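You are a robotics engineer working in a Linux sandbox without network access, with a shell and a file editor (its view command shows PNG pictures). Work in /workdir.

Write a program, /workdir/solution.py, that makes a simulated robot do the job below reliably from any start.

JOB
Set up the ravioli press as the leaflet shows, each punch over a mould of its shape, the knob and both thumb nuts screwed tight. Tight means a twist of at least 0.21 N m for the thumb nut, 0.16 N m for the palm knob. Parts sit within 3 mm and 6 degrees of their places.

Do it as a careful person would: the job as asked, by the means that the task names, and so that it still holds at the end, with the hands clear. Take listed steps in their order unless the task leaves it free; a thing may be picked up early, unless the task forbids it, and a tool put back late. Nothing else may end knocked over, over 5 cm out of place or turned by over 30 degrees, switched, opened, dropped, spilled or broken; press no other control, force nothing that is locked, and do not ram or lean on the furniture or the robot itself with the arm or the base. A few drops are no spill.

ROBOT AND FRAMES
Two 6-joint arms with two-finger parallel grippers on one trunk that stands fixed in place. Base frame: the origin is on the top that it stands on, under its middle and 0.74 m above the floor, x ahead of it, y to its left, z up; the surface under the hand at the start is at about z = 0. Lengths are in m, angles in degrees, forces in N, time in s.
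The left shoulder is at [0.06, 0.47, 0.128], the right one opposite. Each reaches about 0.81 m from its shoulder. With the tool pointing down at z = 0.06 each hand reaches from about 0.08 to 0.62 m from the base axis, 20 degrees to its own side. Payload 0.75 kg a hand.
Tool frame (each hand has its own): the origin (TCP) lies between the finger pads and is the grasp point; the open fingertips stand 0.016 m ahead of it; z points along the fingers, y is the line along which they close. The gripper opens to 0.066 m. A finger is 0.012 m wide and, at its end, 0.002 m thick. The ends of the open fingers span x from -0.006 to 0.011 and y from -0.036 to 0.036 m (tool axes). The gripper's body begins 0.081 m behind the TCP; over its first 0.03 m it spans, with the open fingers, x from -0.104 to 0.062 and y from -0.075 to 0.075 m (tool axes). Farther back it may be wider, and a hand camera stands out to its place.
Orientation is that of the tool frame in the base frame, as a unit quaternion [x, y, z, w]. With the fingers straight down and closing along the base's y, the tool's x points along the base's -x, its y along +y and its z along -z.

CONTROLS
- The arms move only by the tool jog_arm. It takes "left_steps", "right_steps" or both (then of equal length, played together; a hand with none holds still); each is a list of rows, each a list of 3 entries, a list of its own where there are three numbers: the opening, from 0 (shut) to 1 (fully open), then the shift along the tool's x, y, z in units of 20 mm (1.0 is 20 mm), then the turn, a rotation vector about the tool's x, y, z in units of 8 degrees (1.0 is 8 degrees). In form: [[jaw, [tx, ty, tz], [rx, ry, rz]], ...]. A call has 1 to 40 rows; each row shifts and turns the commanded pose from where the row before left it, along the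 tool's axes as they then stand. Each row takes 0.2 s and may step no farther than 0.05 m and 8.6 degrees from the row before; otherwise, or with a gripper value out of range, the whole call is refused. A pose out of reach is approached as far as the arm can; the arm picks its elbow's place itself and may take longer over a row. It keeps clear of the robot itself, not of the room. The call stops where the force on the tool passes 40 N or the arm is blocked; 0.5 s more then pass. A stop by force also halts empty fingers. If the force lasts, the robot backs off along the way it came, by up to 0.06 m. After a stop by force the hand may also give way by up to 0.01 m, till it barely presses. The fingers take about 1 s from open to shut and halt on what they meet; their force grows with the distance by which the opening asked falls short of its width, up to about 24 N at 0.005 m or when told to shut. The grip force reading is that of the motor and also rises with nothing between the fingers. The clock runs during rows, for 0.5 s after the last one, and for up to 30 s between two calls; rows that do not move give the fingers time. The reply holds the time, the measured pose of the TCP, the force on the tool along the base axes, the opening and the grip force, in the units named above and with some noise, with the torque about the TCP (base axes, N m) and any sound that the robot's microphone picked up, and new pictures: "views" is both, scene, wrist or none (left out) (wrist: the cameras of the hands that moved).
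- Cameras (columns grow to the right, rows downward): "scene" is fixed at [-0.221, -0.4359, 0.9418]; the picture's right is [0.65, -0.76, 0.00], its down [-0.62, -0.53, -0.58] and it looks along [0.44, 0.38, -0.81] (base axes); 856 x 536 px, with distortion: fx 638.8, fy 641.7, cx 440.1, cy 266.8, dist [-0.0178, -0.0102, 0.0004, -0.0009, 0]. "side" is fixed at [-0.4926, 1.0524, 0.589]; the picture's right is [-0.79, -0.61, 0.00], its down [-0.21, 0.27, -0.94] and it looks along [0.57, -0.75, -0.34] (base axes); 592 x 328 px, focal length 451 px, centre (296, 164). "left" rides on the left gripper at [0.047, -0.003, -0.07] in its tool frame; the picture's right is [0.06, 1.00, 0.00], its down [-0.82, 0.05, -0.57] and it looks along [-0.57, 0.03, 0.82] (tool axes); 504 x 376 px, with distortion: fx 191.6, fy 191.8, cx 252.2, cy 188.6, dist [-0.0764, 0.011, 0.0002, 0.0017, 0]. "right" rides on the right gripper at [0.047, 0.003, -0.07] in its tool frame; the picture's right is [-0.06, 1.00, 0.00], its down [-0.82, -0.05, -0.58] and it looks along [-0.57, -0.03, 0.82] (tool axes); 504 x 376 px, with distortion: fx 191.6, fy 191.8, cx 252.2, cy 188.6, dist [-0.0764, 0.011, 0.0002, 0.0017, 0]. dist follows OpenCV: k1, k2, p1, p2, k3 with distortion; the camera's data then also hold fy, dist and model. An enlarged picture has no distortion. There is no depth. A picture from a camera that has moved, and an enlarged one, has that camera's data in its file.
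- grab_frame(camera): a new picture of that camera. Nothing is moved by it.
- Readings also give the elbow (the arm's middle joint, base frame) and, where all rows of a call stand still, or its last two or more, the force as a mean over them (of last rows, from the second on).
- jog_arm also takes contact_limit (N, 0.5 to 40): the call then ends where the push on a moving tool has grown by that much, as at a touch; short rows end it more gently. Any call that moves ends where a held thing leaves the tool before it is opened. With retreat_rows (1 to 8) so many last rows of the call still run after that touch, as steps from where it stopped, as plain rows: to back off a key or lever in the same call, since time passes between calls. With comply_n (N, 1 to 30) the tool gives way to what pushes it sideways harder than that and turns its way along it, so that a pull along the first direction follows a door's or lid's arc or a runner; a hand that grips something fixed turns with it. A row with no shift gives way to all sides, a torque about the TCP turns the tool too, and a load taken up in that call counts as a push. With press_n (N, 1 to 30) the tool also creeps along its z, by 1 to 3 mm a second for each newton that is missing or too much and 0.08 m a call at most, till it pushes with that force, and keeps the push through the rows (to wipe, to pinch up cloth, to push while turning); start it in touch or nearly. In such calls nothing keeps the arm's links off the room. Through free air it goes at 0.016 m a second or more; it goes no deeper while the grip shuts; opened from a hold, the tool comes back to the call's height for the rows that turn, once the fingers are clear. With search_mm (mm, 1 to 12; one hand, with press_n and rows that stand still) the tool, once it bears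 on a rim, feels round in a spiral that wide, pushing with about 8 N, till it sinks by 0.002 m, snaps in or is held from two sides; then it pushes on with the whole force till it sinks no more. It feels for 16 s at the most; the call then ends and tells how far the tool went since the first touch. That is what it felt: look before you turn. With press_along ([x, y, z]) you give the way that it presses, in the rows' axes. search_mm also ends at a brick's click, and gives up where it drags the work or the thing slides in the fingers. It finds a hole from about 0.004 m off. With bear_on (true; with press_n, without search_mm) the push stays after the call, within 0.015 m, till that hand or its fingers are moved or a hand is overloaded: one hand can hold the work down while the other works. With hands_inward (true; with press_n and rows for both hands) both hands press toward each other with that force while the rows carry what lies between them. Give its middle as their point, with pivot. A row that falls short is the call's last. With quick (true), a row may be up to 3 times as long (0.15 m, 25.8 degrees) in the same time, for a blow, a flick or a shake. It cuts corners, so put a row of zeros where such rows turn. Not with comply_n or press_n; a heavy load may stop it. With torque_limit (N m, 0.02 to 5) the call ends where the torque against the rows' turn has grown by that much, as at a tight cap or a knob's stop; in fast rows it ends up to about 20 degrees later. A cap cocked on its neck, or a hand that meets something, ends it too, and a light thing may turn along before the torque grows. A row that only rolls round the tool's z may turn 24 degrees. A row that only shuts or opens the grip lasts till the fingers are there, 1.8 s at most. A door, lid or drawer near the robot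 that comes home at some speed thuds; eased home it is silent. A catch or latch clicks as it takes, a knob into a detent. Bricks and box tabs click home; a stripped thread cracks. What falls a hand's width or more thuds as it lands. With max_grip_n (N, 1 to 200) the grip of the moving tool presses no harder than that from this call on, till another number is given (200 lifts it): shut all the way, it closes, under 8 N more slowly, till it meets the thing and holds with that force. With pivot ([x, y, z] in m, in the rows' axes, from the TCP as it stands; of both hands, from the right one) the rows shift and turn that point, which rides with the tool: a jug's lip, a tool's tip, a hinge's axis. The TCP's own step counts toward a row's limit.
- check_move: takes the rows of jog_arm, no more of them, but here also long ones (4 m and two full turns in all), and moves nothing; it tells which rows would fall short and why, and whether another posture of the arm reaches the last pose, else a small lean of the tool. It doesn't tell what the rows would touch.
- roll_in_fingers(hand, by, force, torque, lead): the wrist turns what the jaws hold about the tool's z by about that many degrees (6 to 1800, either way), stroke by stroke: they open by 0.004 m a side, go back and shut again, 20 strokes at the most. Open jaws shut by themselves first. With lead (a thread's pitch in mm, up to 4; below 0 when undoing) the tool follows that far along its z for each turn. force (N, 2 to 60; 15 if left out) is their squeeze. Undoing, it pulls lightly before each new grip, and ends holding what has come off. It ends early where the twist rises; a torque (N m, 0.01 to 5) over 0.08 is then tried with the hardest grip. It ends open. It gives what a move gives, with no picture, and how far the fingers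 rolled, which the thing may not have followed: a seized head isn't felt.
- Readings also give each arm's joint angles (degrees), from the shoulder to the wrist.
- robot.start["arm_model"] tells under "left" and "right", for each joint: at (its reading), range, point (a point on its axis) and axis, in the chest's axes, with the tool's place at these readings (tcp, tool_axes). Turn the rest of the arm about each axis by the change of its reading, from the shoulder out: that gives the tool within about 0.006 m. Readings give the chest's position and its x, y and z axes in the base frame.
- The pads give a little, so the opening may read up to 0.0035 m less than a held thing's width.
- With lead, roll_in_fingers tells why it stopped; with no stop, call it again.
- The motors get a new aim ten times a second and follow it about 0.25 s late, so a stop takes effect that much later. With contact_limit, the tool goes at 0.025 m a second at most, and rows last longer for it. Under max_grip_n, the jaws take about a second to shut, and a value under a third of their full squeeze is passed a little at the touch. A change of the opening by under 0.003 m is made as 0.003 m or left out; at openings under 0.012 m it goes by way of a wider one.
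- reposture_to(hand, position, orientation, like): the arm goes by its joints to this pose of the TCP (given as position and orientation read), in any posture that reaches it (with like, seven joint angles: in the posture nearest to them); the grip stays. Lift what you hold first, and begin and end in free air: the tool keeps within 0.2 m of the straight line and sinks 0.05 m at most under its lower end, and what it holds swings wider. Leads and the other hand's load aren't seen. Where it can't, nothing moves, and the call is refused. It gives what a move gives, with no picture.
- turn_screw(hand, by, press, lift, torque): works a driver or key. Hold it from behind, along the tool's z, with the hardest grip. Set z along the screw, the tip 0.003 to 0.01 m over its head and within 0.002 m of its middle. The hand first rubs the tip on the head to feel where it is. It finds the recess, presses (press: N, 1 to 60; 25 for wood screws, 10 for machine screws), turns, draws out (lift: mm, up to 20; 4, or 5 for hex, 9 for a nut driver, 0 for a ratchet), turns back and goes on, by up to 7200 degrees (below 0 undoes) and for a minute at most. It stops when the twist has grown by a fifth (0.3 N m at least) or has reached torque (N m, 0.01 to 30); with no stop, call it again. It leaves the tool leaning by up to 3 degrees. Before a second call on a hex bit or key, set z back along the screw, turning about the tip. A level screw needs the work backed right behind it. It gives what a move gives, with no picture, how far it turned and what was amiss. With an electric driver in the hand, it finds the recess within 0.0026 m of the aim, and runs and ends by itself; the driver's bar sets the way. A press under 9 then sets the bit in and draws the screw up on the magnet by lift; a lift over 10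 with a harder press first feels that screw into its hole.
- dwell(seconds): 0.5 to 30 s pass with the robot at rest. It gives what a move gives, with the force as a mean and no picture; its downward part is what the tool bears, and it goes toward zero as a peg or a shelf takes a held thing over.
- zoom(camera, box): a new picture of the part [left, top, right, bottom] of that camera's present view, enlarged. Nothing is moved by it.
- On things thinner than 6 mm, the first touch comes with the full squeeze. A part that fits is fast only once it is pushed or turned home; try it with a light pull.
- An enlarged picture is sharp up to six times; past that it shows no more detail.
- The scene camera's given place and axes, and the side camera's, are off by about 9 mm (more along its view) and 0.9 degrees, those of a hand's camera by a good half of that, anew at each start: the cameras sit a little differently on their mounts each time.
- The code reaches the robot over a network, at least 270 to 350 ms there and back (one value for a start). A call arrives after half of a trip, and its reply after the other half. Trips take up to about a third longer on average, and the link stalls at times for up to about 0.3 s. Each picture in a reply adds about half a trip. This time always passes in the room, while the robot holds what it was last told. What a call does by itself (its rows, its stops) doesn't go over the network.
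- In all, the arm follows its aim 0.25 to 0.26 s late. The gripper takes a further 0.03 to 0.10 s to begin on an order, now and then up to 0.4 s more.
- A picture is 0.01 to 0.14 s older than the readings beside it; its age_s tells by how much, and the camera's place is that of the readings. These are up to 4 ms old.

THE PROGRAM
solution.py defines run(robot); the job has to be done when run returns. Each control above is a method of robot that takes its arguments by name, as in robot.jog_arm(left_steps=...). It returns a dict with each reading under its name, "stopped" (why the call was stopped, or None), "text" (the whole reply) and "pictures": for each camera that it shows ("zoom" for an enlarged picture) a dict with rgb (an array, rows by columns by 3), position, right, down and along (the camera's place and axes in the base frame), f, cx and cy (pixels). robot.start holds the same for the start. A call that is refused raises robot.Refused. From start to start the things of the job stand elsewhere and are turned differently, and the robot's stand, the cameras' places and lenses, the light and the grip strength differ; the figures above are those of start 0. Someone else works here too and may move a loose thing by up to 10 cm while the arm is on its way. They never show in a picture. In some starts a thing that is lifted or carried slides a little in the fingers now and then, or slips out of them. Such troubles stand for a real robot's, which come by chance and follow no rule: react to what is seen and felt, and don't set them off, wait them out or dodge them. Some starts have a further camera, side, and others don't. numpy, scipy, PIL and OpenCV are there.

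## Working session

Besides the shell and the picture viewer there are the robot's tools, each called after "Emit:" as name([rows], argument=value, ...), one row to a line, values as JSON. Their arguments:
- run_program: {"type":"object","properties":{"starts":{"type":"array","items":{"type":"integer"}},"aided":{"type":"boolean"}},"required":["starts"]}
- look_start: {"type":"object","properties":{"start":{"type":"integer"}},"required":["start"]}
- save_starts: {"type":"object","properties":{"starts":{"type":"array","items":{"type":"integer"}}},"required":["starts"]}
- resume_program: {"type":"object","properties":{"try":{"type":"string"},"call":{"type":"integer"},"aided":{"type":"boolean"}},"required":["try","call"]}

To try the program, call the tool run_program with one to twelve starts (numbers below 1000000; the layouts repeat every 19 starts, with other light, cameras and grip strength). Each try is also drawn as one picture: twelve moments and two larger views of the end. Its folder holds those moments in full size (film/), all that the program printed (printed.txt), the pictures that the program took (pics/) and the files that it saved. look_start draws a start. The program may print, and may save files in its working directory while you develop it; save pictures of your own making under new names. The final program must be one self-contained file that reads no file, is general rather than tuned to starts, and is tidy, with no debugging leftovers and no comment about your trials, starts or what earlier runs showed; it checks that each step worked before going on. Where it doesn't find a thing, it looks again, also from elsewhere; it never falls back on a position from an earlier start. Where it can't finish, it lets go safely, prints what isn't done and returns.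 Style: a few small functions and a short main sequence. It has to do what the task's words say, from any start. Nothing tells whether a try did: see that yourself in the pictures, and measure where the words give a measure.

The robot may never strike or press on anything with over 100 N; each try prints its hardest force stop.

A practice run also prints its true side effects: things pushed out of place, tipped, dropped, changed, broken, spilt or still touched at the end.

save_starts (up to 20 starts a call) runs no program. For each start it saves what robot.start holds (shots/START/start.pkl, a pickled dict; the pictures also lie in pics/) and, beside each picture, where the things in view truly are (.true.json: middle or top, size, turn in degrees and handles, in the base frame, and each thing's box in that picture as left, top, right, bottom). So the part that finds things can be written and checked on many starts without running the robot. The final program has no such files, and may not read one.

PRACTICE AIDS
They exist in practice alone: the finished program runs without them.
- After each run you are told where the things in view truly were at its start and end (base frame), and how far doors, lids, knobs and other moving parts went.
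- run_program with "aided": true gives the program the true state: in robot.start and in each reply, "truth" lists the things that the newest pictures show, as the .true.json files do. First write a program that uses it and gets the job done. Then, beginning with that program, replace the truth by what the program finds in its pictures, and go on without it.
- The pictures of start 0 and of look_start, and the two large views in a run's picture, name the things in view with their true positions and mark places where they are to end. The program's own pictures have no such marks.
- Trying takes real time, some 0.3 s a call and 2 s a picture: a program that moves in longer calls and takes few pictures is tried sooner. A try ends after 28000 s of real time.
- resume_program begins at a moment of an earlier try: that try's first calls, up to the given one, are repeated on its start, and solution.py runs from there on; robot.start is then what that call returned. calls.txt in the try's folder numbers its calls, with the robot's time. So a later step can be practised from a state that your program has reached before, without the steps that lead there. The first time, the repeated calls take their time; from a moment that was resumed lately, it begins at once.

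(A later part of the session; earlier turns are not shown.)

```bash
cd /workdir && cat src/p6*.py src/p7*.py
```

```text
# ---------------------------------------------------------------- picking and placing

# grip: the tool's pose in the part's frame; part and goal: where the part is and is to be.
Plan = namedtuple('Plan', 'cost arm grip part goal')


def twins(thing):
    """All poses in which a thing looks as it does now."""
    return [Thing(thing.kind, thing.pose @ turn(z=yaw), thing.score)
            for yaw in range(0, 360, thing.kind.symmetry or 15)]


def grips(kind, leans):
    yaws = {'carrier': (90, 270), 'top plate': range(0, 180, 15)}.get(kind.name, [0, 180][:1 + (leans[-1] > 45)])
    return [at(z=kind.pinch) @ turn(z=yaw) @ turn(y=lean) @ DOWN @ at(*-PINCH) for yaw in yaws for lean in leans]


def easiest(arm, grip, things, obstacles, spread, rise):
    """Of several poses of a part, the one where a grip has most room and least strain, and its cost."""
    rated = []
    for thing in things:
        pose = thing.pose @ grip
        ease = min(arm.ease(pose), arm.ease(at(z=rise) @ pose)) if pose[2, 2] < -.45 else -1
        if ease > 0:
            rated.append((((180 - tilt_of(pose)) / 14) ** 2 + max(0, 1 - ease / 14) ** 2 * 3
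                          + (arm.joints_for(pose)[5] / 120) ** 2, thing))
    best = np.inf, None
    for cost, thing in sorted(rated, key=lambda pair: pair[0]):
        if cost < best[0]:
            points = apply(grip, hand_points(thing.kind.width + spread))
            room = np.min([gaps(apply(at(z=z) @ thing.pose, points), obstacles) for z in (0, 15, 30)], axis=0)
            room[-len(PALM):] -= 6
            cost += (np.maximum(0, 1 - room / 8) ** 2).sum()
            if room.min() > 0 and cost < best[0] and arm.allows(thing.pose @ grip):
                best = cost, thing
    return best


def plan(bench, part, goals, rise, leans):
    """The best way for one hand to take a part to one of the goals, coming in from `rise` above."""
    best = Plan(np.inf, None, None, None, None)
    for grip, arm in product(sorted(grips(part.kind, leans), key=lambda grip: grip[2, 2]), bench.arms):
        placing, goal = easiest(arm, grip, goals, bench.others(part), 6, rise)
        if placing < best.cost:
            picking, twin = easiest(arm, grip, twins(part), bench.others(part), 16, 25)
            if placing + picking < best.cost:
                best = Plan(placing + picking, arm, grip, twin, goal)
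    return best if best.arm else None


def free_places(bench, part, tilt=0):
    """The ways to lay a part at the roomiest spot that both hands reach from straight above."""
    spots, others = np.mgrid[150:281:10, -70:71:10, 10:11].reshape(3, -1).T, bench.others(part)
    room = np.min([thing.distance(spots) for thing in others], axis=0)
    x, y, _ = spots[np.argmax(np.minimum(room, 75) - norm(spots - (230, 0, 10), axis=1) / 20)]
    places = [lying(part.kind, x, y, yaw, tilt) for yaw in range(0, 360, 30)]
    return [place for place in places if all(place.distance(thing.points).min() > 8 for thing in others)]


def measure(bench, arm, part):
    """Takes a close look at a loose part; None if it no longer lies there like that."""
    view = arm.look(part.points, 30)
    view.ignore([hull for thing in bench.others(part) if thing.score > .45 for hull in thing.hulls], part.hulls)
    votes = votes_for(view, part.kind.colour)
    kind = part.kind._replace(tilts=[min(part.kind.tilts, key=lambda tilt: abs(tilt - tilt_of(part.pose)))])
    fits = [fit(view, Thing(part.kind, start.pose), (2, 2, 6, 8, 8, 1), (12, 8, 5, 3, 2, 2))
            for start in [part, *guesses(view, votes, kind, view.project(part.centre))]]
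    for thing in fits:
        thing.score *= agreement(view, votes, thing)
    seen = max(fits, key=lambda thing: thing.score)
    dbg.draw(view, [seen], 'measure'); dbg.log('  measure', seen.score, seen.centre - part.centre, tilt_of(seen.pose))  #D
    return seen if seen.score > .3 else None


def nearest_twin(thing, pose):
    """The same thing, with its frame turned about its axis to lie as near to a pose as its shape allows."""
    between = inv(thing.pose) @ pose
    yaw = np.degrees(np.arctan2(between[1, 0] - between[0, 1], between[0, 0] + between[1, 1]))
    step = thing.kind.symmetry
    return Thing(thing.kind, thing.pose @ turn(z=round(yaw / step) * step if step else yaw), thing.score)


def pick(bench, part, way):
    arm = way.arm
    arm.opening = OPEN
    bench.travel(arm, at(z=35) @ way.part.pose @ way.grip)
    seen = measure(bench, arm, part)
    if not seen or norm(seen.centre - part.centre) > 10:
        raise Setback('it was not where it had been')
    seen = nearest_twin(seen, way.part.pose)
    pose = seen.pose @ way.grip
    arm.opening = min(OPEN, part.kind.width + 16)
    arm.settle(at(z=seen.bounds[1, 2] - apply(pose, PINCH)[2] + 12) @ pose, 2)
    arm.settle(at(z=4) @ pose, 2)
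    arm.settle(pose, .8)
    arm.grip(0)
    dbg.log('  grip', arm.width, twist_of(inv(pose) @ arm.pose))  #D
    if not -5.5 < arm.width - part.kind.width < 2:
        raise Setback('the fingers did not close on it squarely')
    bench.loose.remove(part)
    held = seen.moved(inv(arm.pose))
    arm.load, arm.source = held.moved(at(y=-held.centre[1])), seen
    arm.rise(35)


def check_load(arm):
    """Measures how the part sits in the fingers, where it may have slid or swung."""
    if arm.load.kind is SPRING:
        return
    expected, pivot = arm.load.moved(arm.pose), arm.pose @ at(*PINCH)
    view = arm.look(expected.points, 25)
    starts = [expected.moved(pivot @ turn(y=swing) @ inv(pivot) @ at(z=-slide))
              for swing, slide in product((0, -6, 6, -13, 13), (0, 3, 6, 9))]
    seen = max((fit(view, start, (3, 3, 3, 3, 3, 3), (10, 7, 5, 3, 2, 2)) for start in starts),
               key=lambda thing: thing.score - norm(twist_of(inv(expected.pose) @ thing.pose)) / 150)
    dbg.draw(view, [seen], 'load'); dbg.log('  load', view.n, seen.score, twist_of(inv(expected.pose) @ seen.pose), arm.width)  #D
    if seen.score < .3:
        raise Setback('it no longer sits in the fingers as it did')
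    arm.load = seen.moved(inv(arm.pose))


def drift(bench, arm):
    """How the press lies shifted as this hand, in its present posture, sees it."""
    view = arm.look([arm.pose[:3, 3]], 200)
    view.ignore(arm.load.moved(arm.pose).hulls if arm.load else [])
    seen = fit(view, bench.press, (.1, .1, .1, 1, 1, 1), (5, 4, 3, 2, 2))
    dbg.draw(view, [seen], 'drift'); dbg.log('  drift', view.n, seen.score, twist_of(at(*-arm.pose[:3, 3]) @ seen.pose @ inv(bench.press.pose) @ at(*arm.pose[:3, 3])))  #D
    return seen.pose @ inv(bench.press.pose)


def let_go(arm):
    arm.grip(arm.width + 9)
    arm.load = None
    arm.rise(20)
    arm.opening = OPEN
    arm.rise(20)


def lower(bench, arm, goal, depth):
    """Brings the held part to the goal; the last `depth` of the way it slides in a hole or on a post."""
    bench.travel(arm, at(z=depth + 27) @ goal.pose @ inv(arm.load.pose))
    for attempt in range(6):
        check_load(arm)
        due = nearest_twin(goal.moved(drift(bench, arm)) if depth else goal, arm.pose @ arm.load.pose)
        aside = turn(z=137 * attempt)[:2, 0] * .8 * max(0, attempt - 1) ** .5
        pose, foot = at(*aside) @ due.pose @ inv(arm.load.pose), arm.load.pose[:3, 3]
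        if arm.ease(at(z=depth + 9) @ pose) < -1:
            raise Setback('it has swung too far in the fingers')
        arm.settle(at(z=depth + 9) @ pose, 2.5, foot)
        arm.settle(at(z=depth + 3) @ pose, .7 if depth else 1.5, foot)
        if arm.sink(pose, foot) < 3:
            return
        arm.rise(max(5, pose[2, 3] + depth + 15 - arm.pose[2, 3]))
    raise Setback('it did not go in')


def put_aside(bench, part):
    """The best way to take a part to the bench's middle, upright if that can be done."""
    leans = range(-36, 37, 4) if tilt_of(part.pose) < 30 else range(-150, 151, 10)
    for tilt in part.kind.tilts:
        way = plan(bench, part, free_places(bench, part, tilt), 20, leans)
        if way:
            return way
    return None


def fetch(bench, seat, depth):
    """Picks up a part for a seat, by way of the bench's middle if it must be gripped anew."""
    for relays in range(4):
        parts = [thing for thing in bench.loose if thing.kind is seat.kind]
        if not parts:
            raise Setback('it was not found')
        part = max(parts, key=lambda thing: thing.score)
        way = tilt_of(part.pose) < 30 and plan(bench, part, twins(seat), depth + 28, range(-36, 37, 4))
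        dbg.log('plan', part.kind.name, part.centre, tilt_of(part.pose), way and (way.cost, way.arm.hand, round(180 - tilt_of(way.grip))))  #D
        relay = None if way and (way.cost < 16 or relays) else put_aside(bench, part)
        if not (relay or way):
            break
        if not relay:
            pick(bench, part, way)
            return way
        dbg.log('relay', relay.goal.centre, tilt_of(relay.goal.pose), relay.cost, relay.arm.hand, 180 - tilt_of(relay.grip))  #D
        pick(bench, part, relay)
        lower(bench, relay.arm, relay.goal, 0)
        bench.loose.append(relay.arm.load.moved(relay.arm.pose))
        let_go(relay.arm)
    raise Setback('no hand can get at it')
# ---------------------------------------------------------------- the job

# place: where the part ends on the press; drop: how far above that it is let go; depth: how far it
# has slid in by then; proud: how much higher it may then seem to sit; tight: its twist in N m.
Step = namedtuple('Step', 'kind place drop depth proud tight', defaults=[0, 0])

LEAFLET = [*[Step(ROUND_MOULD, (x, y, 12), 4, 6) for x, y in ROUND_ROW],
           *[Step(SQUARE_MOULD, (x, y, 12), 4, 6) for x, y in SQUARE_ROW],
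           *[Step(SPRING, (x, y, 22), 8, 92, proud=6) for x, y in POSTS],
           Step(CARRIER, (0, 0, 72), 0, 44),
           *[Step(ROUND_PUNCH, (x, y, 56), 1, 25) for x, y in ROUND_ROW],
           *[Step(SQUARE_PUNCH, (x, y, 56), 1, 25) for x, y in SQUARE_ROW],
           Step(PLATE, (0, 0, 94), 0, 22),
           *[Step(NUT, (x, y, 99), 9, 8, proud=8, tight=.21) for x, y in POSTS],
           Step(KNOB, (0, 0, 118), 7, 7, proud=8, tight=.16)]
WRIST_FRICTION = .2  # N m: the most that the wrist's torque reads too high


def inspect(bench, view, seat):
    """How a picture shows a part at or just over its seat; None if it shows none there."""
    seen = max((fit(view, seat.moved(at(z=z)), (4, 4, 4, 2, 2, 4), behind=bench.press) for z in (0, -3, 4, 8)),
               key=lambda thing: thing.score - norm(thing.centre - seat.centre) / 100)
    dbg.draw(view, [seen], 'seat'); dbg.log('SEAT', view.n, seat.kind.name, seen.score, twist_of(inv(seat.pose) @ seen.pose), agreement(view, votes_for(view, seat.kind.colour), seen))  #D
    return seen if seen.score > .5 else None


def sits(part, seat, proud=0):
    """Whether a part is in its seat, or at most `proud` over it."""
    if not part:
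        return False
    off = twist_of(inv(seat.pose) @ part.pose)
    return norm(off[:2]) < 5 + proud and norm(off[3:5]) < 3.5 and abs(off[5]) < 3 + proud


def run_down(arm, opening):
    """One long stroke. Tells whether it met resistance."""
    met = False
    try:
        arm.roll(300, 60, torque_limit=.16)
    except Setback:
        met = True
    dbg.log('STROKE', met, arm.joints[5], arm.torque, arm.width, arm.pose[:3, 3])  #D
    arm.grip(opening)
    if met:  # only now has the wrist come to rest at its aim
        arm.aim = np.r_[arm.aim[:5], arm.joints[5]]
    return met


def draw_up(arm, opening, torque):
    """A short stroke in small steps. Tells whether it reached the torque."""
    for _ in range(10):
        arm.roll(2)
        dbg.log('DRAW', arm.joints[5], arm.aim[5], arm.torque, arm.width, arm.pose[:3, 3])  #D
        reached = arm.torque > torque
        if reached:
            break
    arm.grip(opening)
    return reached


def screw(bench, seat, tight):
    """Turns a nut or the knob down its thread, stroke by stroke, until it is tight."""
    arm, hold, opening = bench.nearer(seat.centre), max(20, seat.kind.pinch + 2), seat.kind.width + 16
    start, above = (arm.upright(apply(seat.pose, (0, 0, hold + z)), (0, 0, 0), 150) for z in (0, 45))
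    bench.travel(arm, above)
    arm.settle(above, 3)
    for _ in range(18):
        arm.settle(start, 1.3, (0, 0, 0))
        dbg.draw(arm.look(seat.points, 25), [], 'roll')  #D
        arm.grip(0)
        if arm.width < seat.kind.width - 8:
            raise Setback('it is no longer on its thread')
        if run_down(arm, opening):
            arm.roll(arm.joints_for(start)[5] - arm.aim[5])
            arm.settle(start, 1.3, (0, 0, 0))
            arm.grip(0)
            if draw_up(arm, opening, tight + WRIST_FRICTION):
                break
        arm.roll(arm.joints_for(start)[5] - arm.aim[5])
    else:
        raise Setback('it did not come tight')
    arm.opening = OPEN
    arm.nudge(above)
    if not sits(inspect(bench, arm.look(seat.points, 25), seat), seat):
        raise Setback('it is tight but not down')


def put_in(bench, step, seat):
    way = fetch(bench, seat.moved(at(z=step.drop)), step.depth)
    lower(bench, way.arm, way.goal, step.depth)
    let_go(way.arm)
    if not sits(inspect(bench, way.arm.look(seat.points, 25), seat), seat, step.proud):
        raise Setback('it does not sit in its place')


def free_hands(bench):
    """Sets down what a hand still holds, however it hangs in the fingers, and opens them."""
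    for arm in bench.arms:
        arm.bias = np.zeros(6)
        if arm.load and arm.width > 2:
            grip = inv(arm.load.pose)
            goal = easiest(arm, grip, free_places(bench, arm.load), bench.others(), 6, 30)[1] or arm.source
            bench.travel(arm, at(z=30) @ goal.pose @ grip)
            arm.sink(goal.pose @ grip, arm.load.pose[:3, 3])
        if arm.opening < OPEN:
            let_go(arm)


def recover(bench, step, seat, attempt):
    """Takes stock after a setback. Tells whether the part is in its place after all."""
    free_hands(bench)
    for yaw in (70, -70):
        seen = inspect(bench, bench.view(seat.centre, 130 + seat.radius, 25 + seat.radius, yaw + 15 * attempt), seat)
        if sits(seen, seat, step.proud):
            return True
    survey(bench, 12 * attempt * (-1) ** attempt)
    if seen:
        bench.loose.append(Thing(step.kind, seen.pose))
    return False


def do_step(bench, step):
    seat = Thing(step.kind, bench.press.pose @ at(*step.place))
    for attempt in range(5):
        if attempt < dbg.SKIP[0]: continue  #D
        dbg.SKIP[0] = 0  #D
        try:
            if not (attempt and recover(bench, step, seat, attempt)):
                put_in(bench, step, seat)
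            if step.tight:
                screw(bench, seat, step.tight)
            return bench.build_in(step.kind, step.place)
        except Setback as setback:
            dbg.log('SETBACK', step.kind.name, setback); dbg.save(bench, LEAFLET.index(step), attempt + 1)  #D
            print(f'{step.kind.name}: {setback}')
    raise Setback(f'the {step.kind.name} could not be fitted')


def run(robot):
    robot = dbg.Spy(robot)  #D
    bench, steps = Bench(robot, [step.kind for step in LEAFLET]), list(LEAFLET)
    try:
        done = dbg.resume(bench, globals()); steps = steps[done or 0:]  #D
        find_press(bench)
        survey(bench)
        while steps:
            dbg.save(bench, len(LEAFLET) - len(steps))  #D
            do_step(bench, steps[0])
            steps.pop(0)
        print('The press is set up.')
    except (Setback, robot.Refused) as trouble:
        print(f'Stopped, as {trouble}. Not done:', ', '.join(step.kind.name for step in steps))
    with suppress(Setback, robot.Refused):
        free_hands(bench)
    for arm in bench.arms:
        with suppress(Setback, robot.Refused):
            bench.park(arm)
    dbg.save(bench, len(LEAFLET) - len(steps))  #D
```

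```bash
cd /workdir && cat dev/dbg.py dev/build.py dev/ed.py dev/off.py dev/sm.py dev/mock.py; ls dev runs shots | head -150
```

```text
import pickle, cv2, numpy as np, os, time
np.set_printoptions(suppress=True,linewidth=200,precision=2)
SKIP=[0]; RESUMED=[]; N=[0]; T0=time.time(); CALLS=[0]; ON=[True]; LAST={}
def fmt(a):
    if isinstance(a,(float,np.floating)): return '%.2f'%a
    return str(a)
def log(*a):
    if ON[0]: open('log.txt','a').write('[%d %ds] '%(CALLS[0],time.time()-T0)+' '.join(fmt(x) for x in a)+'\n')
def keep(view):
    N[0]+=1; view.n=N[0]
    if ON[0]:
        os.makedirs('v',exist_ok=True); pickle.dump(view.args,open('v/%03d.pkl'%N[0],'wb'))
def draw(view,things,tag='',save=True):
    im=view.rgb[:,:,::-1].astype(np.uint8).copy()
    cs,_=cv2.findContours((view.blind>0).astype(np.uint8),cv2.RETR_LIST,cv2.CHAIN_APPROX_SIMPLE); cv2.drawContours(im,cs,-1,(255,0,255),1)
    for t in things:
        P,_=t.edges(view.eye)
        U=view.project(P)
        for p in U:
            if abs(p).max()<5000: cv2.circle(im,tuple(((p-.5)*16).astype(int).tolist()),9,(0,255,0),-1,cv2.LINE_AA,4)
        p=np.clip(U.mean(0),10,(420,360)).astype(int); cv2.putText(im,''.join(w[:2] for w in t.kind.name.split())+' %.2f'%t.score,tuple(p.tolist()),0,.45,(255,255,0),1)
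    if save and ON[0]:
        os.makedirs('d',exist_ok=True); cv2.imwrite('d/%03d_%s.jpg'%(view.n,tag),im)
    return im
KNOWN=set(['stopped','text','clock','chest position','chest axes','pictures','truth']+[h+'_'+k for h in('left','right') for k in('position','orientation','ft_force','wrist_torque','gripper_width','gripper_force','joint angles','elbow')])
class Spy:
    def __init__(s,r):
        s.r=r; s.start=r.start; s.Refused=r.Refused; cv2.setNumThreads(1)
        if s.start.get('clock',1)!=0: s.start={**pickle.load(open('/workdir/shots/0/start.pkl','rb')),'clock':1}
    def __getattr__(s,k):
        f=getattr(s.r,k)
        def g(**a):
            CALLS[0]+=1; r=f(**a); LAST.update(r)
            if r.get('stopped') or k!='check_move' and any(w in r['text'] for w in ('reach','measured one','sound','heard','thud','crack')): log('!!',k,r.get('stopped'),'|',' '.join(l for l in r['text'].splitlines() if not l.startswith(('left_','right_','chest','clock')))[:400])
            new=[x for x in r if x not in KNOWN and 'allow a turn' not in x and 'times; it has' not in x and 'mean force' not in x and 'stops so far' not in x]
            if new and k!='check_move': log('!!NEW',k,{x:r[x] for x in new})
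            return r
        return g
def raw(arm,n):
    if ON[0]: open('raw.txt','a').write(' '.join('%.3f'%x for x in [CALLS[0],arm.side,n,*arm.aim,*arm.joints,arm.width,*arm.reply[arm.hand+'_ft_force']])+'\n')
def save(bench,done,attempt=0):
    clock=LAST.get('clock'); pk=lambda L:[(t.kind.name,t.pose,t.score) for t in L]
    os.makedirs('s',exist_ok=True)
    pickle.dump(dict(run=os.getcwd(),clock=clock,calls=CALLS[0],n=N[0],press=bench.press.pose,loose=pk(bench.loose),done=done,attempt=attempt,
        arms=[{k:(v if k not in('load','source') else v and pk([v])) for k,v in a.__dict__.items() if k not in('robot','reply')} for a in bench.arms]),open('s/%d.pkl'%CALLS[0],'wb'))
    if not attempt: log('SAVED',CALLS[0],clock,done)
def restore(bench,G,f):
    d=pickle.load(open(f,'rb')); K={k.name:k for k in G.values() if isinstance(k,G['Kind'])}; un=lambda L:[G['Thing'](K[n],p,s) for n,p,s in L]
    bench.press=G['Thing'](K['press'],d['press']); bench.fixed=G['fixtures'](bench.press); bench.loose=un(d['loose'])
    for st in G['LEAFLET'][:d['done']]: bench.build_in(st.kind,st.place)
    for a,x in zip(bench.arms,d['arms']):
        a.__dict__.update(x); a.load=a.load and un(a.load)[0]; a.source=a.source and un(a.source)[0]
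    if len(a.errors)==15:
        for a in bench.arms: a.errors=np.delete(a.errors,[6,7,8])
        bench.press=G['Thing'](bench.press.kind,G['calibrate'](bench.arms,bench.press).pose)
    SKIP[0]=d.get('attempt',0); CALLS[0]=d['calls']; N[0]=d['n']; return d['done']
def resume(bench,G):
    if bench.arms[0].robot.start.get('clock',1)==0: return None
    RESUMED.append(1)
    return restore(bench,G,open('/workdir/dev/resume.txt').read().strip())

def safe(f):
    def g(*a,**k):
        try: return f(*a,**k)
        except Exception as e: log('!!DBG',f.__name__,repr(e))
    return g
save,draw,raw,keep=map(safe,(save,draw,raw,keep))
import glob,sys,re
src='\n\n'.join(open(f).read() for f in sorted(glob.glob('/workdir/src/p*.py')))
open('/workdir/dev/full.py','w').write(src)
if len(sys.argv)>1 and sys.argv[1]=='final':
    src=''.join(l for l in src.splitlines(True) if not l.rstrip().endswith('#D'))
elif len(sys.argv)>1: src+='\n\n'+open(sys.argv[1]).read()
open('/workdir/solution.py','w').write(src); compile(src,'s','exec'); print(len(src.splitlines()),'lines')
import symtable,builtins
top=symtable.symtable(src,'s','exec'); known={s.get_name() for s in top.get_symbols() if s.is_assigned() or s.is_imported()}|set(dir(builtins)); used=set()
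def walk(t):
    for s in t.get_symbols():
        if s.is_global() and s.is_referenced():
            used.add(s.get_name())
            if s.get_name() not in known: print('UNDEFINED',t.get_name(),s.get_name())
    for c in t.get_children(): walk(c)
walk(top)
if sys.argv[1:]==['final']: print('unused',known-used-set(dir(builtins)))
def sub(f,a,b,n=1):
    import glob
    f=glob.glob('/workdir/src/p%d*'%f)[0] if isinstance(f,int) else f
    s=open(f).read(); assert s.count(a)>=1,(f,a); assert n==0 or s.count(a)==1,('multi',f,a); open(f,'w').write(s.replace(a,b))
def put(f,name,text):
    """replace a top-level def or a method by name"""
    import glob,re
    f=glob.glob('/workdir/src/p%d*'%f)[0]; L=open(f).read().split('\n')
    i=[k for k,l in enumerate(L) if re.match(r'\s*def %s\('%name,l)]; assert len(i)==1,(name,i); i=i[0]
    ind=len(L[i])-len(L[i].lstrip()); j=i+1
    while j<len(L) and (not L[j].strip() or len(L[j])-len(L[j].lstrip())>ind): j+=1
    if text:
        while not L[j-1].strip(): j-=1
    open(f,'w').write('\n'.join(L[:i]+(text.strip('\n').split('\n') if text else [])+L[j:]))
import sys; sys.path.insert(0,'/workdir/dev')
from full import *
import full, glob, pickle, time
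from tile import tile
from truth import truth
dbg.ON[0]=False
def load(run,n):
    v=View(*pickle.load(open(f'{run}/v/{n:03d}.pkl','rb'))); v.n=n; return v
def show(ims,cols,w=None): cv2.imwrite('/workdir/out/t.png',tile(ims,cols,w))
def layout(run): return int(run.split('start')[1])%19
"""python dev/sm.py run [from to] : summary, or the log between two calls"""
import sys,re
run=sys.argv[1]; L=open(run+'/log.txt').read().replace('np.float64','').splitlines()
def sq(l): return re.sub(r'\s+',' ',re.sub(r'(\d\.\d\d)\d+',r'\1',re.sub(r'^\[(\d+) \d+s\]',r'\1',l))).replace('[ ','[')
def one(l): return re.sub(r'\[[^\]]*\]',lambda m:re.sub(r'-?\d+\.\d*',lambda n:'%.1f'%float(n[0]),m[0]),sq(l))
if len(sys.argv)>3:
    pat=sys.argv[4] if len(sys.argv)>4 else 'settle|found'
    for l in L:
        if int(sys.argv[2])<=int(l[1:].split()[0])<=int(sys.argv[3]) and not re.search(pat,l): print(one(l)[:330 if '!!' in l else 150])
else:
    out=''
    for l in L:
        w=sq(l).split()
        if w[1]=='SAVED': out+=f'\n#{w[4]}@{w[0]}'
        elif w[1]=='plan': out+=' plan('+(re.sub(r"[(),']",'',' '.join(w[-3:])).replace('ight','').replace('eft','') if w[-1] not in('None','False') else '-')+')'
        elif w[1]=='relay': out+=' RELAY'
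        elif w[1]=='measure': out+=' m'+w[2][1:]
        elif w[1]=='load': out+=' l'+w[3][1:]
        elif w[1]=='SEAT': out+=' S'+(lambda v:'%.2f/%.2f t%.0f xy%.1f z%.1f'%(v[0],v[7],(v[1]**2+v[2]**2)**.5,(v[4]**2+v[5]**2)**.5,v[6]))([float(x) for x in re.findall(r'-?[\d.]+(?:e[-+]\d+)?',re.search(r'[\d.]+ \[.*',sq(l))[0])]).replace('0.','.')
        elif w[1]=='SETBACK': out+=f' **{w[0]}:'+' '.join(w[2:])[:60]+'**'
    print(run,out,'\nend',L[-1][:14])
"""smoke test: python dev/mock.py runs/X/s/58.pkl"""
import sys,os,pickle; sys.path.insert(0,'/workdir/dev')
import full as F, numpy as np, dbg
from full import *
state=os.path.abspath(sys.argv[1]); os.system('rm -rf /tmp/mock; mkdir /tmp/mock'); os.chdir('/tmp/mock')
dbg.keep=lambda v:setattr(v,'n',0); dbg.draw=lambda *a:0
B=[]
class Robot:
    class Refused(Exception): pass
    start=pickle.load(open('/workdir/shots/0/start.pkl','rb'))
    def __init__(s): s.r={k:v for k,v in s.start.items() if k!='pictures'}; s.r.update(stopped=None,text='')
    def arm(s,h): return B[0].arms[h=='right']
    def jog_arm(s,left_steps=None,right_steps=None,**o):
        h='left' if left_steps else 'right'; a=s.arm(h); rows=left_steps or right_steps; assert 0<len(rows)<=40
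        for r in rows: assert 0<=r[0]<=1 and norm(r[1])*20<=50 and (norm(r[2])*8<=8.6 or norm(r[2][:2])+norm(r[1])<1e-6 and abs(r[2][2])<=3),r
        q=a.aim-lead(a.aim,a.ways)+np.random.randn(6)*.03; P=a.shoulder@forward(q)
        near=min(B[0].loose+[Thing(s.kind,B[0].press.pose@at(*s.place)) for s in LEAFLET[-3:]],key=lambda t:norm(t.centre-a.pose[:3,3]))
        w=max(a.opening,(a.load or near).kind.width or 0)
        s.r.update({h+'_position':P[:3,3]/1000,h+'_orientation':Rotation.from_matrix(P[:3,:3]).as_quat(),h+'_gripper_width':w/1000}); s.r['clock']+=.2*len(rows)+.9
        return {**s.r,'stopped':'torque' if 'torque_limit' in o and np.random.rand()<.3 else None,h+'_wrist_torque':[0,0,np.random.rand()*.5]}
    def check_move(s,**o): return {'text':'every row is in reach'}
    def roll_in_fingers(s,**o): return {**s.r,'text':'the twist reached tight'}
    def zoom(s,camera,box):
        a=s.arm(camera); P=a.reading@a.mount
        return {**s.r,'pictures':{'zoom':dict(rgb=np.random.randint(0,255,(376,504,3),np.uint8),f=200,cx=252,cy=188,position=P[:3,3]/1000,right=P[:3,0],down=P[:3,1],along=P[:3,2])}}
fit0,ag0=F.fit,F.agreement
def fit(v,t,*a,**k): fit0(v,t,*a,**k); return Thing(t.kind,t.pose,.9)
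F.fit=fit; F.agreement=lambda *a:(ag0(*a),1)[1]; F.guesses=lambda *a:[]
def find(b): B.append(b); dbg.restore(b,vars(F),state)
F.find_press=find; F.survey=lambda *a:0
F.run(Robot()); print('calls',dbg.CALLS[0],'clock',dbg.LAST['clock']); os.system('grep -E "SETBACK|relay" log.txt | cut -c1-100| head')
dev:
__pycache__
build.py
cal2.py
col.py
dbg.py
dims.py
ed.py
fr.py
fr2.py
fr3.py
fr4.py
full.py
geo1.py
geo2.py
geo3.py
geo4.py
geo5.py
geo6.py
geo7.py
geo8.py
lib.py
mock.py
montage.py
off.py
rec.py
resume.txt
sm.py
t1.py
t2.py
tile.py
truth.py
vis.py
x.py

runs:
002_start0
003_start0
005_start0
005_start12
005_start3
006_start12
007_start0
007_start5
008_start0
009_start1
010_start57
010_start58
010_start60
010_start61
010_start63
010_start65
010_start68
010_start69
010_start74
010_start75
011_start57
011_start75
012_start57
012_start75
013_start69
014_start69
014_start78
014_start83
014_start85
015_start69
015_start78
015_start83
015_start85
016_start69
016_start78
016_start83
016_start85
017_start69
018_start83
019_start69
020_start100
020_start101
020_start102
020_start104
020_start105
020_start106
020_start112
020_start95
020_start96
020_start97
020_start98
020_start99
021_start102
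021_start104
021_start112
021_start95
022_start112

shots:
0
1
10
11
12
13
14
15
16
17
18
19
2
20
23
3
36
38
39
4
42
5
55
6
7
8
9
```

View /workdir/start0/pics/000_scene.png

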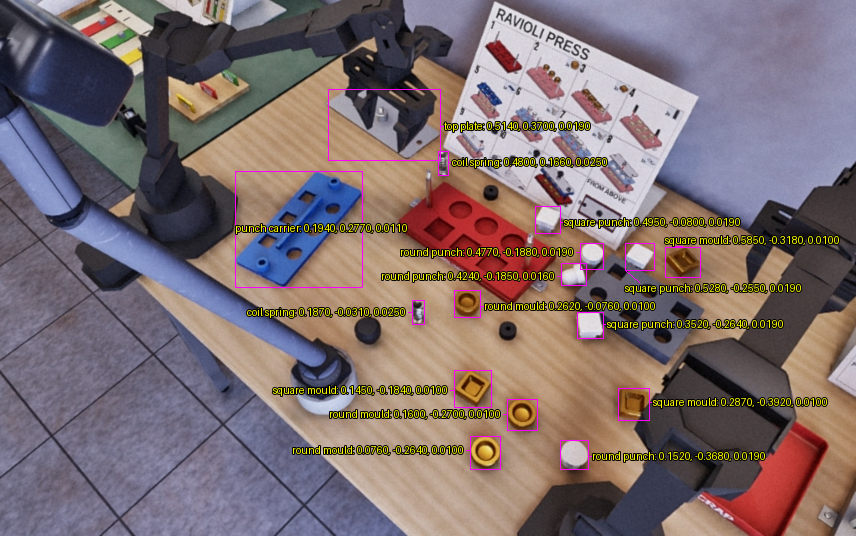

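```bash
cd /workdir && cat dev/truth.py dev/rec.py dev/tile.py; for r in runs/021_*; do python dev/sm.py $r; done; ls runs/021_start102; df -h /workdir | tail -1
```

```text
import glob,json
def truth(s):
    T={}
    for f in glob.glob(f'/workdir/shots/{s}/pics/*.true.json'):
        for t in json.load(open(f))['things']: T[(t['name'],tuple(t['centre']))]=t
    return list(T.values())
from off import *
K={'round mould':ROUND_MOULD,'square mould':SQUARE_MOULD,'round punch':ROUND_PUNCH,'square punch':SQUARE_PUNCH,'punch carrier':CARRIER,'top plate':PLATE,'coil spring':SPRING}
def one(run):
    cv2.setNumThreads(1); t0=time.time()
    P=pickle.load(open(run+'/cal.pkl','rb'))[0]; L=layout(run); E=P@inv(at(330 if L in(3,11) else 380,100 if L in(1,4,5,6,10,11) else 0))
    T=[(K[t['name']],apply(E,np.array(t['centre'])*1000),t.get('tilt',0)) for t in truth(L) if t['name'] in K]
    views=[load(run,n) for n in [*range(8,14),*range(21,27)]]
    fixed=fixtures(Thing(PRESS,P))+[Thing(PRESS,P)] #,P@at(158)@turn(y=29.5)),Thing(MAST,turn(y=-16)),Thing(MAST_FOOT,at()),Thing(ARM_FOOT,at(60,470)),Thing(ARM_FOOT,at(60,-470)),Thing(PRESS,P)]
    found=[]; new=fixed
    for kinds in [[TRAY],[CARRIER],[PLATE],[ROUND_MOULD,SQUARE_MOULD],[ROUND_PUNCH,SQUARE_PUNCH],[RACK],[NUT,KNOB,SPRING]]:
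        for v in views: v.ignore([h for t in new if t.score>.4 for h in t.hulls] if new is not fixed else [h for t in new for h in t.hulls])
        new=recognise(views,kinds,lambda p:(abs(apply(inv(P),p)[:2]-(-60,10))<(400,570)).all()); found+=new
    s=f'{run} {time.time()-t0:.0f}s\n'; last=None
    for t in sorted(found,key=lambda t:t.kind.name):
        k,c,tl=min(T,key=lambda a:norm(a[1]-t.centre)); ok=k is t.kind and norm(c-t.centre)<6 and abs(tl-tilt_of(t.pose))<20
        if t.kind is not last: s+=' |'+''.join(w[:3] for w in t.kind.name.split()); last=t.kind
        s+=' %d'%(t.score*100)+('' if ok or (t.kind not in K.values() and t.score>.55 and tilt_of(t.pose)<10) else '(%d,%d t%d)'%(*t.centre[:2],tilt_of(t.pose)))
    s+=' MISSED '+str([(k.name,c.round()) for k,c,_ in T if not any(t.kind is k and norm(c-t.centre)<6 for t in found)])
    pickle.dump([(t.kind.name,t.pose,t.score) for t in found],open(run+'/found.pkl','wb'))
    cv2.imwrite(run+'/rec.png',tile([dbg.draw(load(run,v.n),[t for t in found if (abs(v.project(t.centre)-(252,188))<(260,200)).all()]) for v in views],4))
    return s
if __name__=='__main__':
    from multiprocessing import Pool
    for s in Pool(2).imap(one,[r for a in sys.argv[1:] for r in sorted(glob.glob('../runs/'+a))]): print(s)
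import sys, cv2, numpy as np
def tile(ims,cols,w=None):
    if w: ims=[cv2.resize(i,(w,int(i.shape[0]*w/i.shape[1])),interpolation=cv2.INTER_AREA if w<i.shape[1] else cv2.INTER_CUBIC) for i in ims]
    H=max(i.shape[0] for i in ims); W=max(i.shape[1] for i in ims)
    rows=-(-len(ims)//cols); out=np.zeros((rows*H,cols*W,3),np.uint8)
    for k,i in enumerate(ims): out[k//cols*H:k//cols*H+i.shape[0],k%cols*W:k%cols*W+i.shape[1]]=i
    return out
if __name__=='__main__':
    cols=int(sys.argv[1]); w=int(sys.argv[2]); ims=[]
    for f in sys.argv[3:]:
        i=cv2.imread(f); cv2.putText(i,f.split('/')[-1][:-4],(4,i.shape[0]-6),0,.55,(0,255,255),1); ims.append(i)
    cv2.imwrite('/workdir/out/t.png',tile(ims,cols,w))
runs/021_start102 
#0@63 plan(12.34 r 20) m.81 l.96 S.93/.86 t1 xy.4 z-.8
#1@89 plan(7.16 r 4) m.03 **91:round mould it was not where it had been** S.34/.00 t2 xy.7 z-4.5 S.45/.00 t2 xy.6 z-5.2 plan(7.26 r 4) m.89 l.97 S.92/.95 t1 xy.9 z-.9
#2@161 plan(11.00 r 16) m.87 l.97 S.93/.86 t1 xy.6 z-.7
#3@183 plan(6.88 r 0) m.86 l.92 S.88/.93 t0 xy.6 z-.6
#4@204 plan(7.35 r 0) m.88 l.90 S.87/.93 t0 xy.2 z-.8
#5@226 plan(8.96 r 12) m.84 l.84 S.96/.87 t1 xy.1 z-.6
#6@255 plan(14.78 l 36) m.43 S.68/.80 t0 xy.6 z-3.0
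#7@293 plan(0.21 l 0) m.39 S.65/.58 t0 xy.3 z.0
#8@324 plan(2.06 l 12) m.78 l.73 S.94/.79 t0 xy.3 z.9
#9@353 plan(5.18 r 12) m.90 l.00 S1.00/.78 t0 xy.2 z-.2
#10@395 plan(4.70 r 12) m.65 l.53 S.88/.96 t3 xy1.6 z-.6
#11@420 plan(2.83 l 4) m.76 l.65 S.98/.95 t1 xy1.1 z.2
#12@450 plan(4.96 r 12) m.98 l.88 S1.00/.65 t0 xy.5 z.2
#13@471 plan(4.85 r 8) m.86 l.89 S1.00/.96 t1 xy.4 z-.1
#14@494 plan(9.52 r 16) m.66 l.52 **514:square punch stopped in row 2 (right hand): the force on the** S.90/.95 t5 xy1.3 z2.1
#15@526 plan(1.12 l 8) m.69 l.67 l.72 l.67 **567:top plate it has swung too far in the fingers** S.52/.08 t1 xy2.6 z4.2 S.44/.29 t3 xy2.1 z-8.5 plan(1.16 l 8) m.72 l.68 l.68 l.70 l.65 l.70 **679:top plate it has swung too far in the fingers** S.48/.20 t2 xy3.4 z4.6 S.48/.20 t2 xy3.5 z.6 plan(1.18 l 8) m.71 l.67 l.72 l.74 **758:top plate it has swung too far in the fingers** S.48/.21 t2 xy1.3 z5.0 S.49/.12 t1 xy2.8 z-2.3 plan(1.18 l 8) m.74 l.66 l.65 l.67 l.69 l.76 **871:top plate it has swung too far in the fingers** S.47/.16 t4 xy2.2 z-1.9 S.58/.10 t2 xy2.8 z-14.5 plan(-) **913:top plate no hand can get at it**
#15@915 
end [915 1755s] SA
runs/021_start104 
#0@59 plan(6.90 r 0) m.87 l.96 S.89/.91 t0 xy1.2 z-.7
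#1@85 plan(8.00 r 8) m.85 l.99 S.94/.88 t1 xy.5 z-.5
#2@110 plan(7.06 l 0) m.83 l.96 S.85/.92 t0 xy.1 z-.9
#3@139 plan(7.02 r 0) m.81 l.91 S.90/.90 t1 xy.6 z-.4
#4@164 plan(6.95 r 0) m.85 l.92 S.90/.91 t1 xy.9 z-.2
#5@186 plan(9.78 r 12) m.85 l.92 S.86/.90 t1 xy.4 z-.2
#6@219 plan(0.21 r 0) m.42 S.66/.53 t0 xy.6 z-3.0
#7@247 plan(3.05 l 16) m.55 S.63/.66 t0 xy.8 z4.0
#8@274 plan(2.32 l 8) m.80 l.88 l.89 S.93/.68 t0 xy.2 z.7
#9@325 plan(2.68 r 0) m.84 l.65 S.98/.94 t0 xy.6 z-.2
#10@351 plan(14.20 r 12) m.85 l.96 S.95/.99 t0 xy.6 z.0
#11@378 plan(11.37 r 24) m.56 l.65 S1.00/.81 t0 xy.5 z-.4
#12@407 plan(2.83 r 0) m.98 l.67 S.91/.98 t0 xy.7 z-.1
#13@433 plan(3.57 r 4) m.83 l.65 S.69/.92 t4 xy3.1 z.2
#14@457 plan(2.90 l 0) m.85 **465:square punch stopped in row 7 (left hand): the held thing le** S.36/.00 t6 xy6.4 z3.8 S.29/-.00 t2 xy1.9 z1.6 **502:square punch it was not found** S.34/-.02 t3 xy5.2 z5.2 S.12/.00 t2 xy.5 z8.7 **536:square punch it was not found** S.28/-.05 t6 xy5.8 z9.8 S.13/.00 t2 xy.6 z8.8 plan(-) RELAY m.74 l.95 plan(2.84 l 0) m.94 l.73 S.89/.98 t0 xy.5 z-.8
#15@616 plan(0.88 l 8) m.74 l.75 S.78/.73 t1 xy.5 z.1
#16@643 plan(4.89 r 0) m.78 l.96 S.72/.92 t1 xy.6 z7.8 S.75/.89 t1 xy.8 z.7
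#17@734 plan(18.19 r 32) RELAY m.75 l.90 plan(5.78 l 0) m.82 l.81 S.67/.94 t1 xy.3 z7.5 S.70/.90 t2 xy.8 z.5
#18@904 plan(1.48 l 12) m.80 l.84 S.86/.96 t0 xy.5 z7.9 S.73/.94 t0 xy.2 z-.6
#19@1001 
end [1001 1968s] S
runs/021_start112 
#0@59 plan(6.88 r 0) m.81 l.90 S.91/.90 t1 xy.7 z-.6
#1@86 plan(7.40 r 4) m.78 l.97 S.88/.91 t1 xy.4 z-.6
#2@118 plan(11.60 r 16) m.88 l.94 S.93/.84 t0 xy.1 z-.9
#3@149 plan(6.98 r 0) m.86 l.91 S.89/.89 t1 xy.9 z-.3
#4@171 plan(-) **215:square mould no hand can get at it** S.33/.00 t1 xy1.0 z-3.5 S.36/.00 t1 xy1.5 z-3.3 plan(-) **293:square mould no hand can get at it** S.34/.00 t1 xy1.0 z-3.6 S.39/.00 t1 xy1.1 z-3.6 plan(-) **372:square mould no hand can get at it** S.36/.00 t2 xy1.8 z-2.9 S.40/.00 t0 xy.8 z-3.7 plan(-) **450:square mould no hand can get at it** S.49/.00 t2 xy1.4 z-3.1 S.40/.00 t1 xy.8 z-3.5 plan(7.72 r 4) m.85 l.87 S.82/.93 t2 xy.7 z-.5
#5@509 plan(-) **550:square mould no hand can get at it** S.48/.00 t1 xy.9 z-3.5 S.38/.00 t4 xy1.8 z-1.9 plan(-) **627:square mould no hand can get at it** S.39/.00 t1 xy.9 z-3.6 S.44/.00 t1 xy.7 z-2.9 **661:square mould it was not found** S.38/.00 t0 xy1.0 z-3.4 S.43/.00 t2 xy1.1 z-2.7 plan(-) **739:square mould no hand can get at it** S.42/.00 t1 xy1.1 z-3.2 S.41/.00 t1 xy.6 z-2.8 plan(-) **819:square mould no hand can get at it**
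#5@821 
end [821 766s] SAV
runs/021_start95 
#0@58 plan(6.86 r 0) m.87 l.91 S.86/.92 t1 xy1.0 z-.9
#1@83 plan(7.70 r 8) m.81 l.89 S.91/.87 t1 xy.4 z-.5
#2@108 plan(12.20 r 20) m.88 l.89 S.87/.79 t0 xy.5 z.0
#3@140 plan(6.86 r 0) m.87 l.88 S.86/.90 t1 xy.5 z-.5
#4@164 plan(6.94 r 0) m.83 **175:square mould stopped in row 6 (right hand): the held thing l** S.39/.00 t2 xy1.9 z-2.9 S.35/.00 t3 xy.7 z-4.9 plan(6.93 r 0) m.84 l.90 S.88/.89 t1 xy.4 z-.2
#5@235 plan(9.08 r 12) m.83 l.80 S.95/.84 t0 xy1.3 z-.4
#6@265 plan(0.20 r 0) m.55 S.66/.56 t0 xy.5 z-.0
#7@294 plan(0.21 l 0) m.46 S.72/.54 t0 xy.5 z-3.0
#8@327 plan(2.13 l 8) m.76 l.65 S.95/.78 t0 xy.3 z.6
#9@357 plan(3.44 r 0) m.94 l.69 S.97/.93 t0 xy.7 z-.3
#10@384 plan(6.02 r 12) m.94 l.89 **406:round punch it has swung too far in the fingers** S.13/-.00 t4 xy.9 z-2.4 S.05/.00 t2 xy.4 z.8 plan(4.59 l 12) m.72 l.58 S1.00/.89 t0 xy1.0 z-.4
#11@483 **483:round punch it was not found** S.13/-.00 t3 xy.7 z-3.3 S.05/.00 t1 xy.3 z-.3 **517:round punch it was not found** S.15/.00 t3 xy1.5 z-3.7 S.03/.01 t0 xy.1 z-.1 plan(-) RELAY m.05 **554:round punch it was not where it had been** S.20/.01 t3 xy1.8 z-5.1 S.03/.00 t0 xy.1 z.2 plan(-) RELAY **615:round punch stopped in row 14 (right hand): the force on the** S.20/.01 t3 xy1.9 z-3.5 S.08/.00 t3 xy1.1 z5.5 **653:round punch it was not found**
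#11@655 
end [655 907s] SAV
calls.txt
d
film
film.png
log.txt
pics
printed.txt
raw.txt
s
solution.py
v
/dev/vda        252G  4.6G   77G   6% /
```

```bash
cd /workdir && cp -r src src_v1 && for r in runs/010_* runs/014_* runs/020_* runs/021_*; do echo $r $(ls $r/d 2>/dev/null| grep survey | sed 's/_survey.jpg//' | tr '\n' ' ' | cut -c1-330) $(grep '\] cal' $r/log.txt | tail -1 | cut -c1-45); done; cat shots/0/pics/000_scene.true.json | head -c 700
```

```text
runs/010_start57 008 009 010 011 012 013 021 022 023 024 025 026 [42 56s] cal [375.08 5.72 0.9 ] [0.57 0.3
runs/010_start58 008 009 010 011 012 013 021 022 023 024 025 026 [42 56s] cal [384.16 100.11 0.53] [0.07 0.1
runs/010_start60 008 009 010 011 012 013 021 022 023 024 025 026 [42 57s] cal [338.95 -0.3 0.09] [0.3 0.3
runs/010_start61 008 009 010 011 012 013 021 022 023 024 025 026 [42 57s] cal [381.86 95.77 -0.67] [0.12 0.1
runs/010_start63 008 009 010 011 012 013 021 022 023 024 025 026 [42 56s] cal [382.2 102.57 0.08] [0.18 0.1
runs/010_start65 008 009 010 011 012 013 021 022 023 024 025 026 [42 57s] cal [380.97 4.52 0.76] [0.24 0.1
runs/010_start68 008 009 010 011 012 013 021 022 023 024 025 026 [42 58s] cal [328.64 99.19 -0.12] [0.18 1.3
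runs/010_start69 008 009 010 011 012 013 021 022 023 024 025 026 [42 55s] cal [375.35 -3.38 -0.28] [0.24 0.2
runs/010_start74 008 009 010 011 012 013 021 022 023 024 025 026 [42 54s] cal [378.54 -2.19 -0.25] [0.23 0.2
runs/010_start75 008 009 010 011 012 013 021 022 023 024 025 026 [42 57s] cal [383.11 -3.15 -0.09] [0.45 0.1
runs/014_start69 015 016 017 018 019 020 021 022 023 024 025 026 027 028 083 084 085 086 087 088 089 090 091 092 093 094 095 096 111 112 113 114 115 116 117 118 119 120 121 122 123 124 144 145 146 147 148 149 150 151 152 153 154 155 156 157 159 160 161 162 163 164 165 166 167 168 169 170 171 172 174 175 176 177 178 179 180 181 182 183 184 185 18 [29 43s] cal [375.85 -3.23 -0.19] [0.22 0.3
runs/014_start78
runs/014_start83 015 016 017 018 019 020 021 022 023 024 025 026 027 028 069 070 071 072 073 074 075 076 077 078 079 080 081 082 092 093 094 095 096 097 098 099 100 101 102 103 104 105 111 112 113 114 115 116 117 118 119 120 121 122 123 124 126 127 128 129 130 131 132 133 134 135 136 137 138 139 141 142 143 144 145 146 147 148 149 150 151 152 15 [29 46s] cal [372.97 -2.57 -0.13] [0.1 0.1
runs/014_start85
runs/020_start100 015 016 017 018 019 020 021 022 023 024 025 026 027 028 [29 54s] cal [383.2 99.53 0.17] [0.19 0.2
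runs/020_start101 015 016 017 018 019 020 021 022 023 024 025 026 027 028 [30 51s] cal [381.37 101.79 0.26] [0.21 0.0
runs/020_start102 015 016 017 018 019 020 021 022 023 024 025 026 027 028 [29 48s] cal [375.46 -1.49 -0.24] [0.19 0.3
runs/020_start104 015 016 017 018 019 020 021 022 023 024 025 026 027 028 [30 50s] cal [377.16 3.95 0.38] [0.21 0.3
runs/020_start105 015 016 017 018 019 020 021 022 023 024 025 026 027 028 [30 49s] cal [383.09 98.35 -0.34] [0.21 0.5
runs/020_start106 015 016 017 018 019 020 021 022 023 024 025 026 027 028 [30 54s] cal [330.15 99.01 0.07] [0.16 0.6
runs/020_start112 015 016 017 018 019 020 021 022 023 024 025 026 027 028 [30 52s] cal [380.02 -2.29 -0.67] [0.2 0.1
runs/020_start95 015 016 017 018 019 020 021 022 023 024 025 026 027 028 [29 48s] cal [376.18 5.89 0.77] [0.35 0.2
runs/020_start96 015 016 017 018 019 020 021 022 023 024 025 026 027 028 [30 51s] cal [382.67 100.54 0.24] [0.19 0.2
runs/020_start97 015 016 017 018 019 020 021 022 023 024 025 026 027 028 [30 52s] cal [379.22 -4.17 -0.58] [0.26 0.2
runs/020_start98 015 016 017 018 019 020 021 022 023 024 025 026 027 028 [30 53s] cal [339.48 -0.29 0.36] [0.16 0.2
runs/020_start99 015 016 017 018 019 020 021 022 023 024 025 026 027 028 [30 55s] cal [383.64 95.21 -0.48] [0.3 0.4
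runs/021_start102 015 016 017 018 019 020 021 022 023 024 025 026 027 028 029 030 038 039 040 041 042 043 044 045 046 047 048 049 050 051 052 053 054 118 119 120 121 122 123 124 125 126 127 128 129 130 131 145 146 147 148 149 150 151 152 153 154 155 156 157 158 168 169 170 171 172 173 174 175 176 177 178 179 180 181 195 196 197 198 199 200 201 20 [29 42s] cal [374.83 -1.6 -0.3 ] [0.22 0.3
runs/021_start104 015 016 017 018 019 020 021 022 023 024 025 026 027 028 088 089 090 091 092 093 094 095 096 097 098 099 100 101 104 105 106 107 108 109 110 111 112 113 114 115 116 117 120 121 122 123 124 125 126 127 128 129 130 131 132 133 134 [30 44s] cal [377.03 3.7 0.25] [0.25 0.2
runs/021_start112 015 016 017 018 019 020 021 022 023 024 025 026 027 028 047 048 049 050 051 052 053 054 055 056 057 058 059 060 063 064 065 066 067 068 069 070 071 072 073 074 075 076 079 080 081 082 083 084 085 086 087 088 089 090 091 092 095 096 097 098 099 100 101 102 103 104 105 106 107 108 115 116 117 118 119 120 121 122 123 124 125 126 12 [30 46s] cal [380.16 -2.28 -0.69] [0.25 0.1
runs/021_start95 015 016 017 018 019 020 021 022 023 024 025 026 027 028 048 049 050 051 052 053 054 055 056 057 058 059 060 061 089 090 091 092 093 094 095 096 097 098 099 100 101 102 109 110 111 112 113 114 115 116 117 118 119 120 121 122 125 126 127 128 129 130 131 132 133 134 135 136 137 138 142 143 144 145 146 147 148 149 150 151 152 153 15 [29 42s] cal [376.73 6.25 0.93] [0.37 0.3
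{"time_s": 0.0, "things": [{"name": "round mould", "centre": [0.262, -0.076, 0.01], "size": [0.044, 0.044, 0.02], "yaw": -132.0, "tilt": 0, "foot_top_z": [0.0, 0.02], "box": [454, 290, 480, 317]}, {"name": "round punch", "centre": [0.477, -0.188, 0.019], "size": [0.038, 0.038, 0.038], "yaw": -117.0, "tilt": 0, "foot_top_z": [0.0, 0.038], "box": [580, 243, 603, 269]}, {"name": "round mould", "centre": [0.076, -0.264, 0.01], "size": [0.044, 0.044, 0.02], "yaw": -51.0, "tilt": 0, "foot_top_z": [0.0, 0.02], "box": [470, 436, 500, 469]}, {"name": "round punch", "centre": [0.424, -0.185, 0.016], "size": [0.038, 0.038, 0.038], "yaw": -11.0, "tilt": 74, "foot_top_z": [-0.01, 0.042], "box": [561, 263grep: runs/014_start78/log.txt: No such file or directory
grep: runs/014_start85/log.txt: No such file or directory
```

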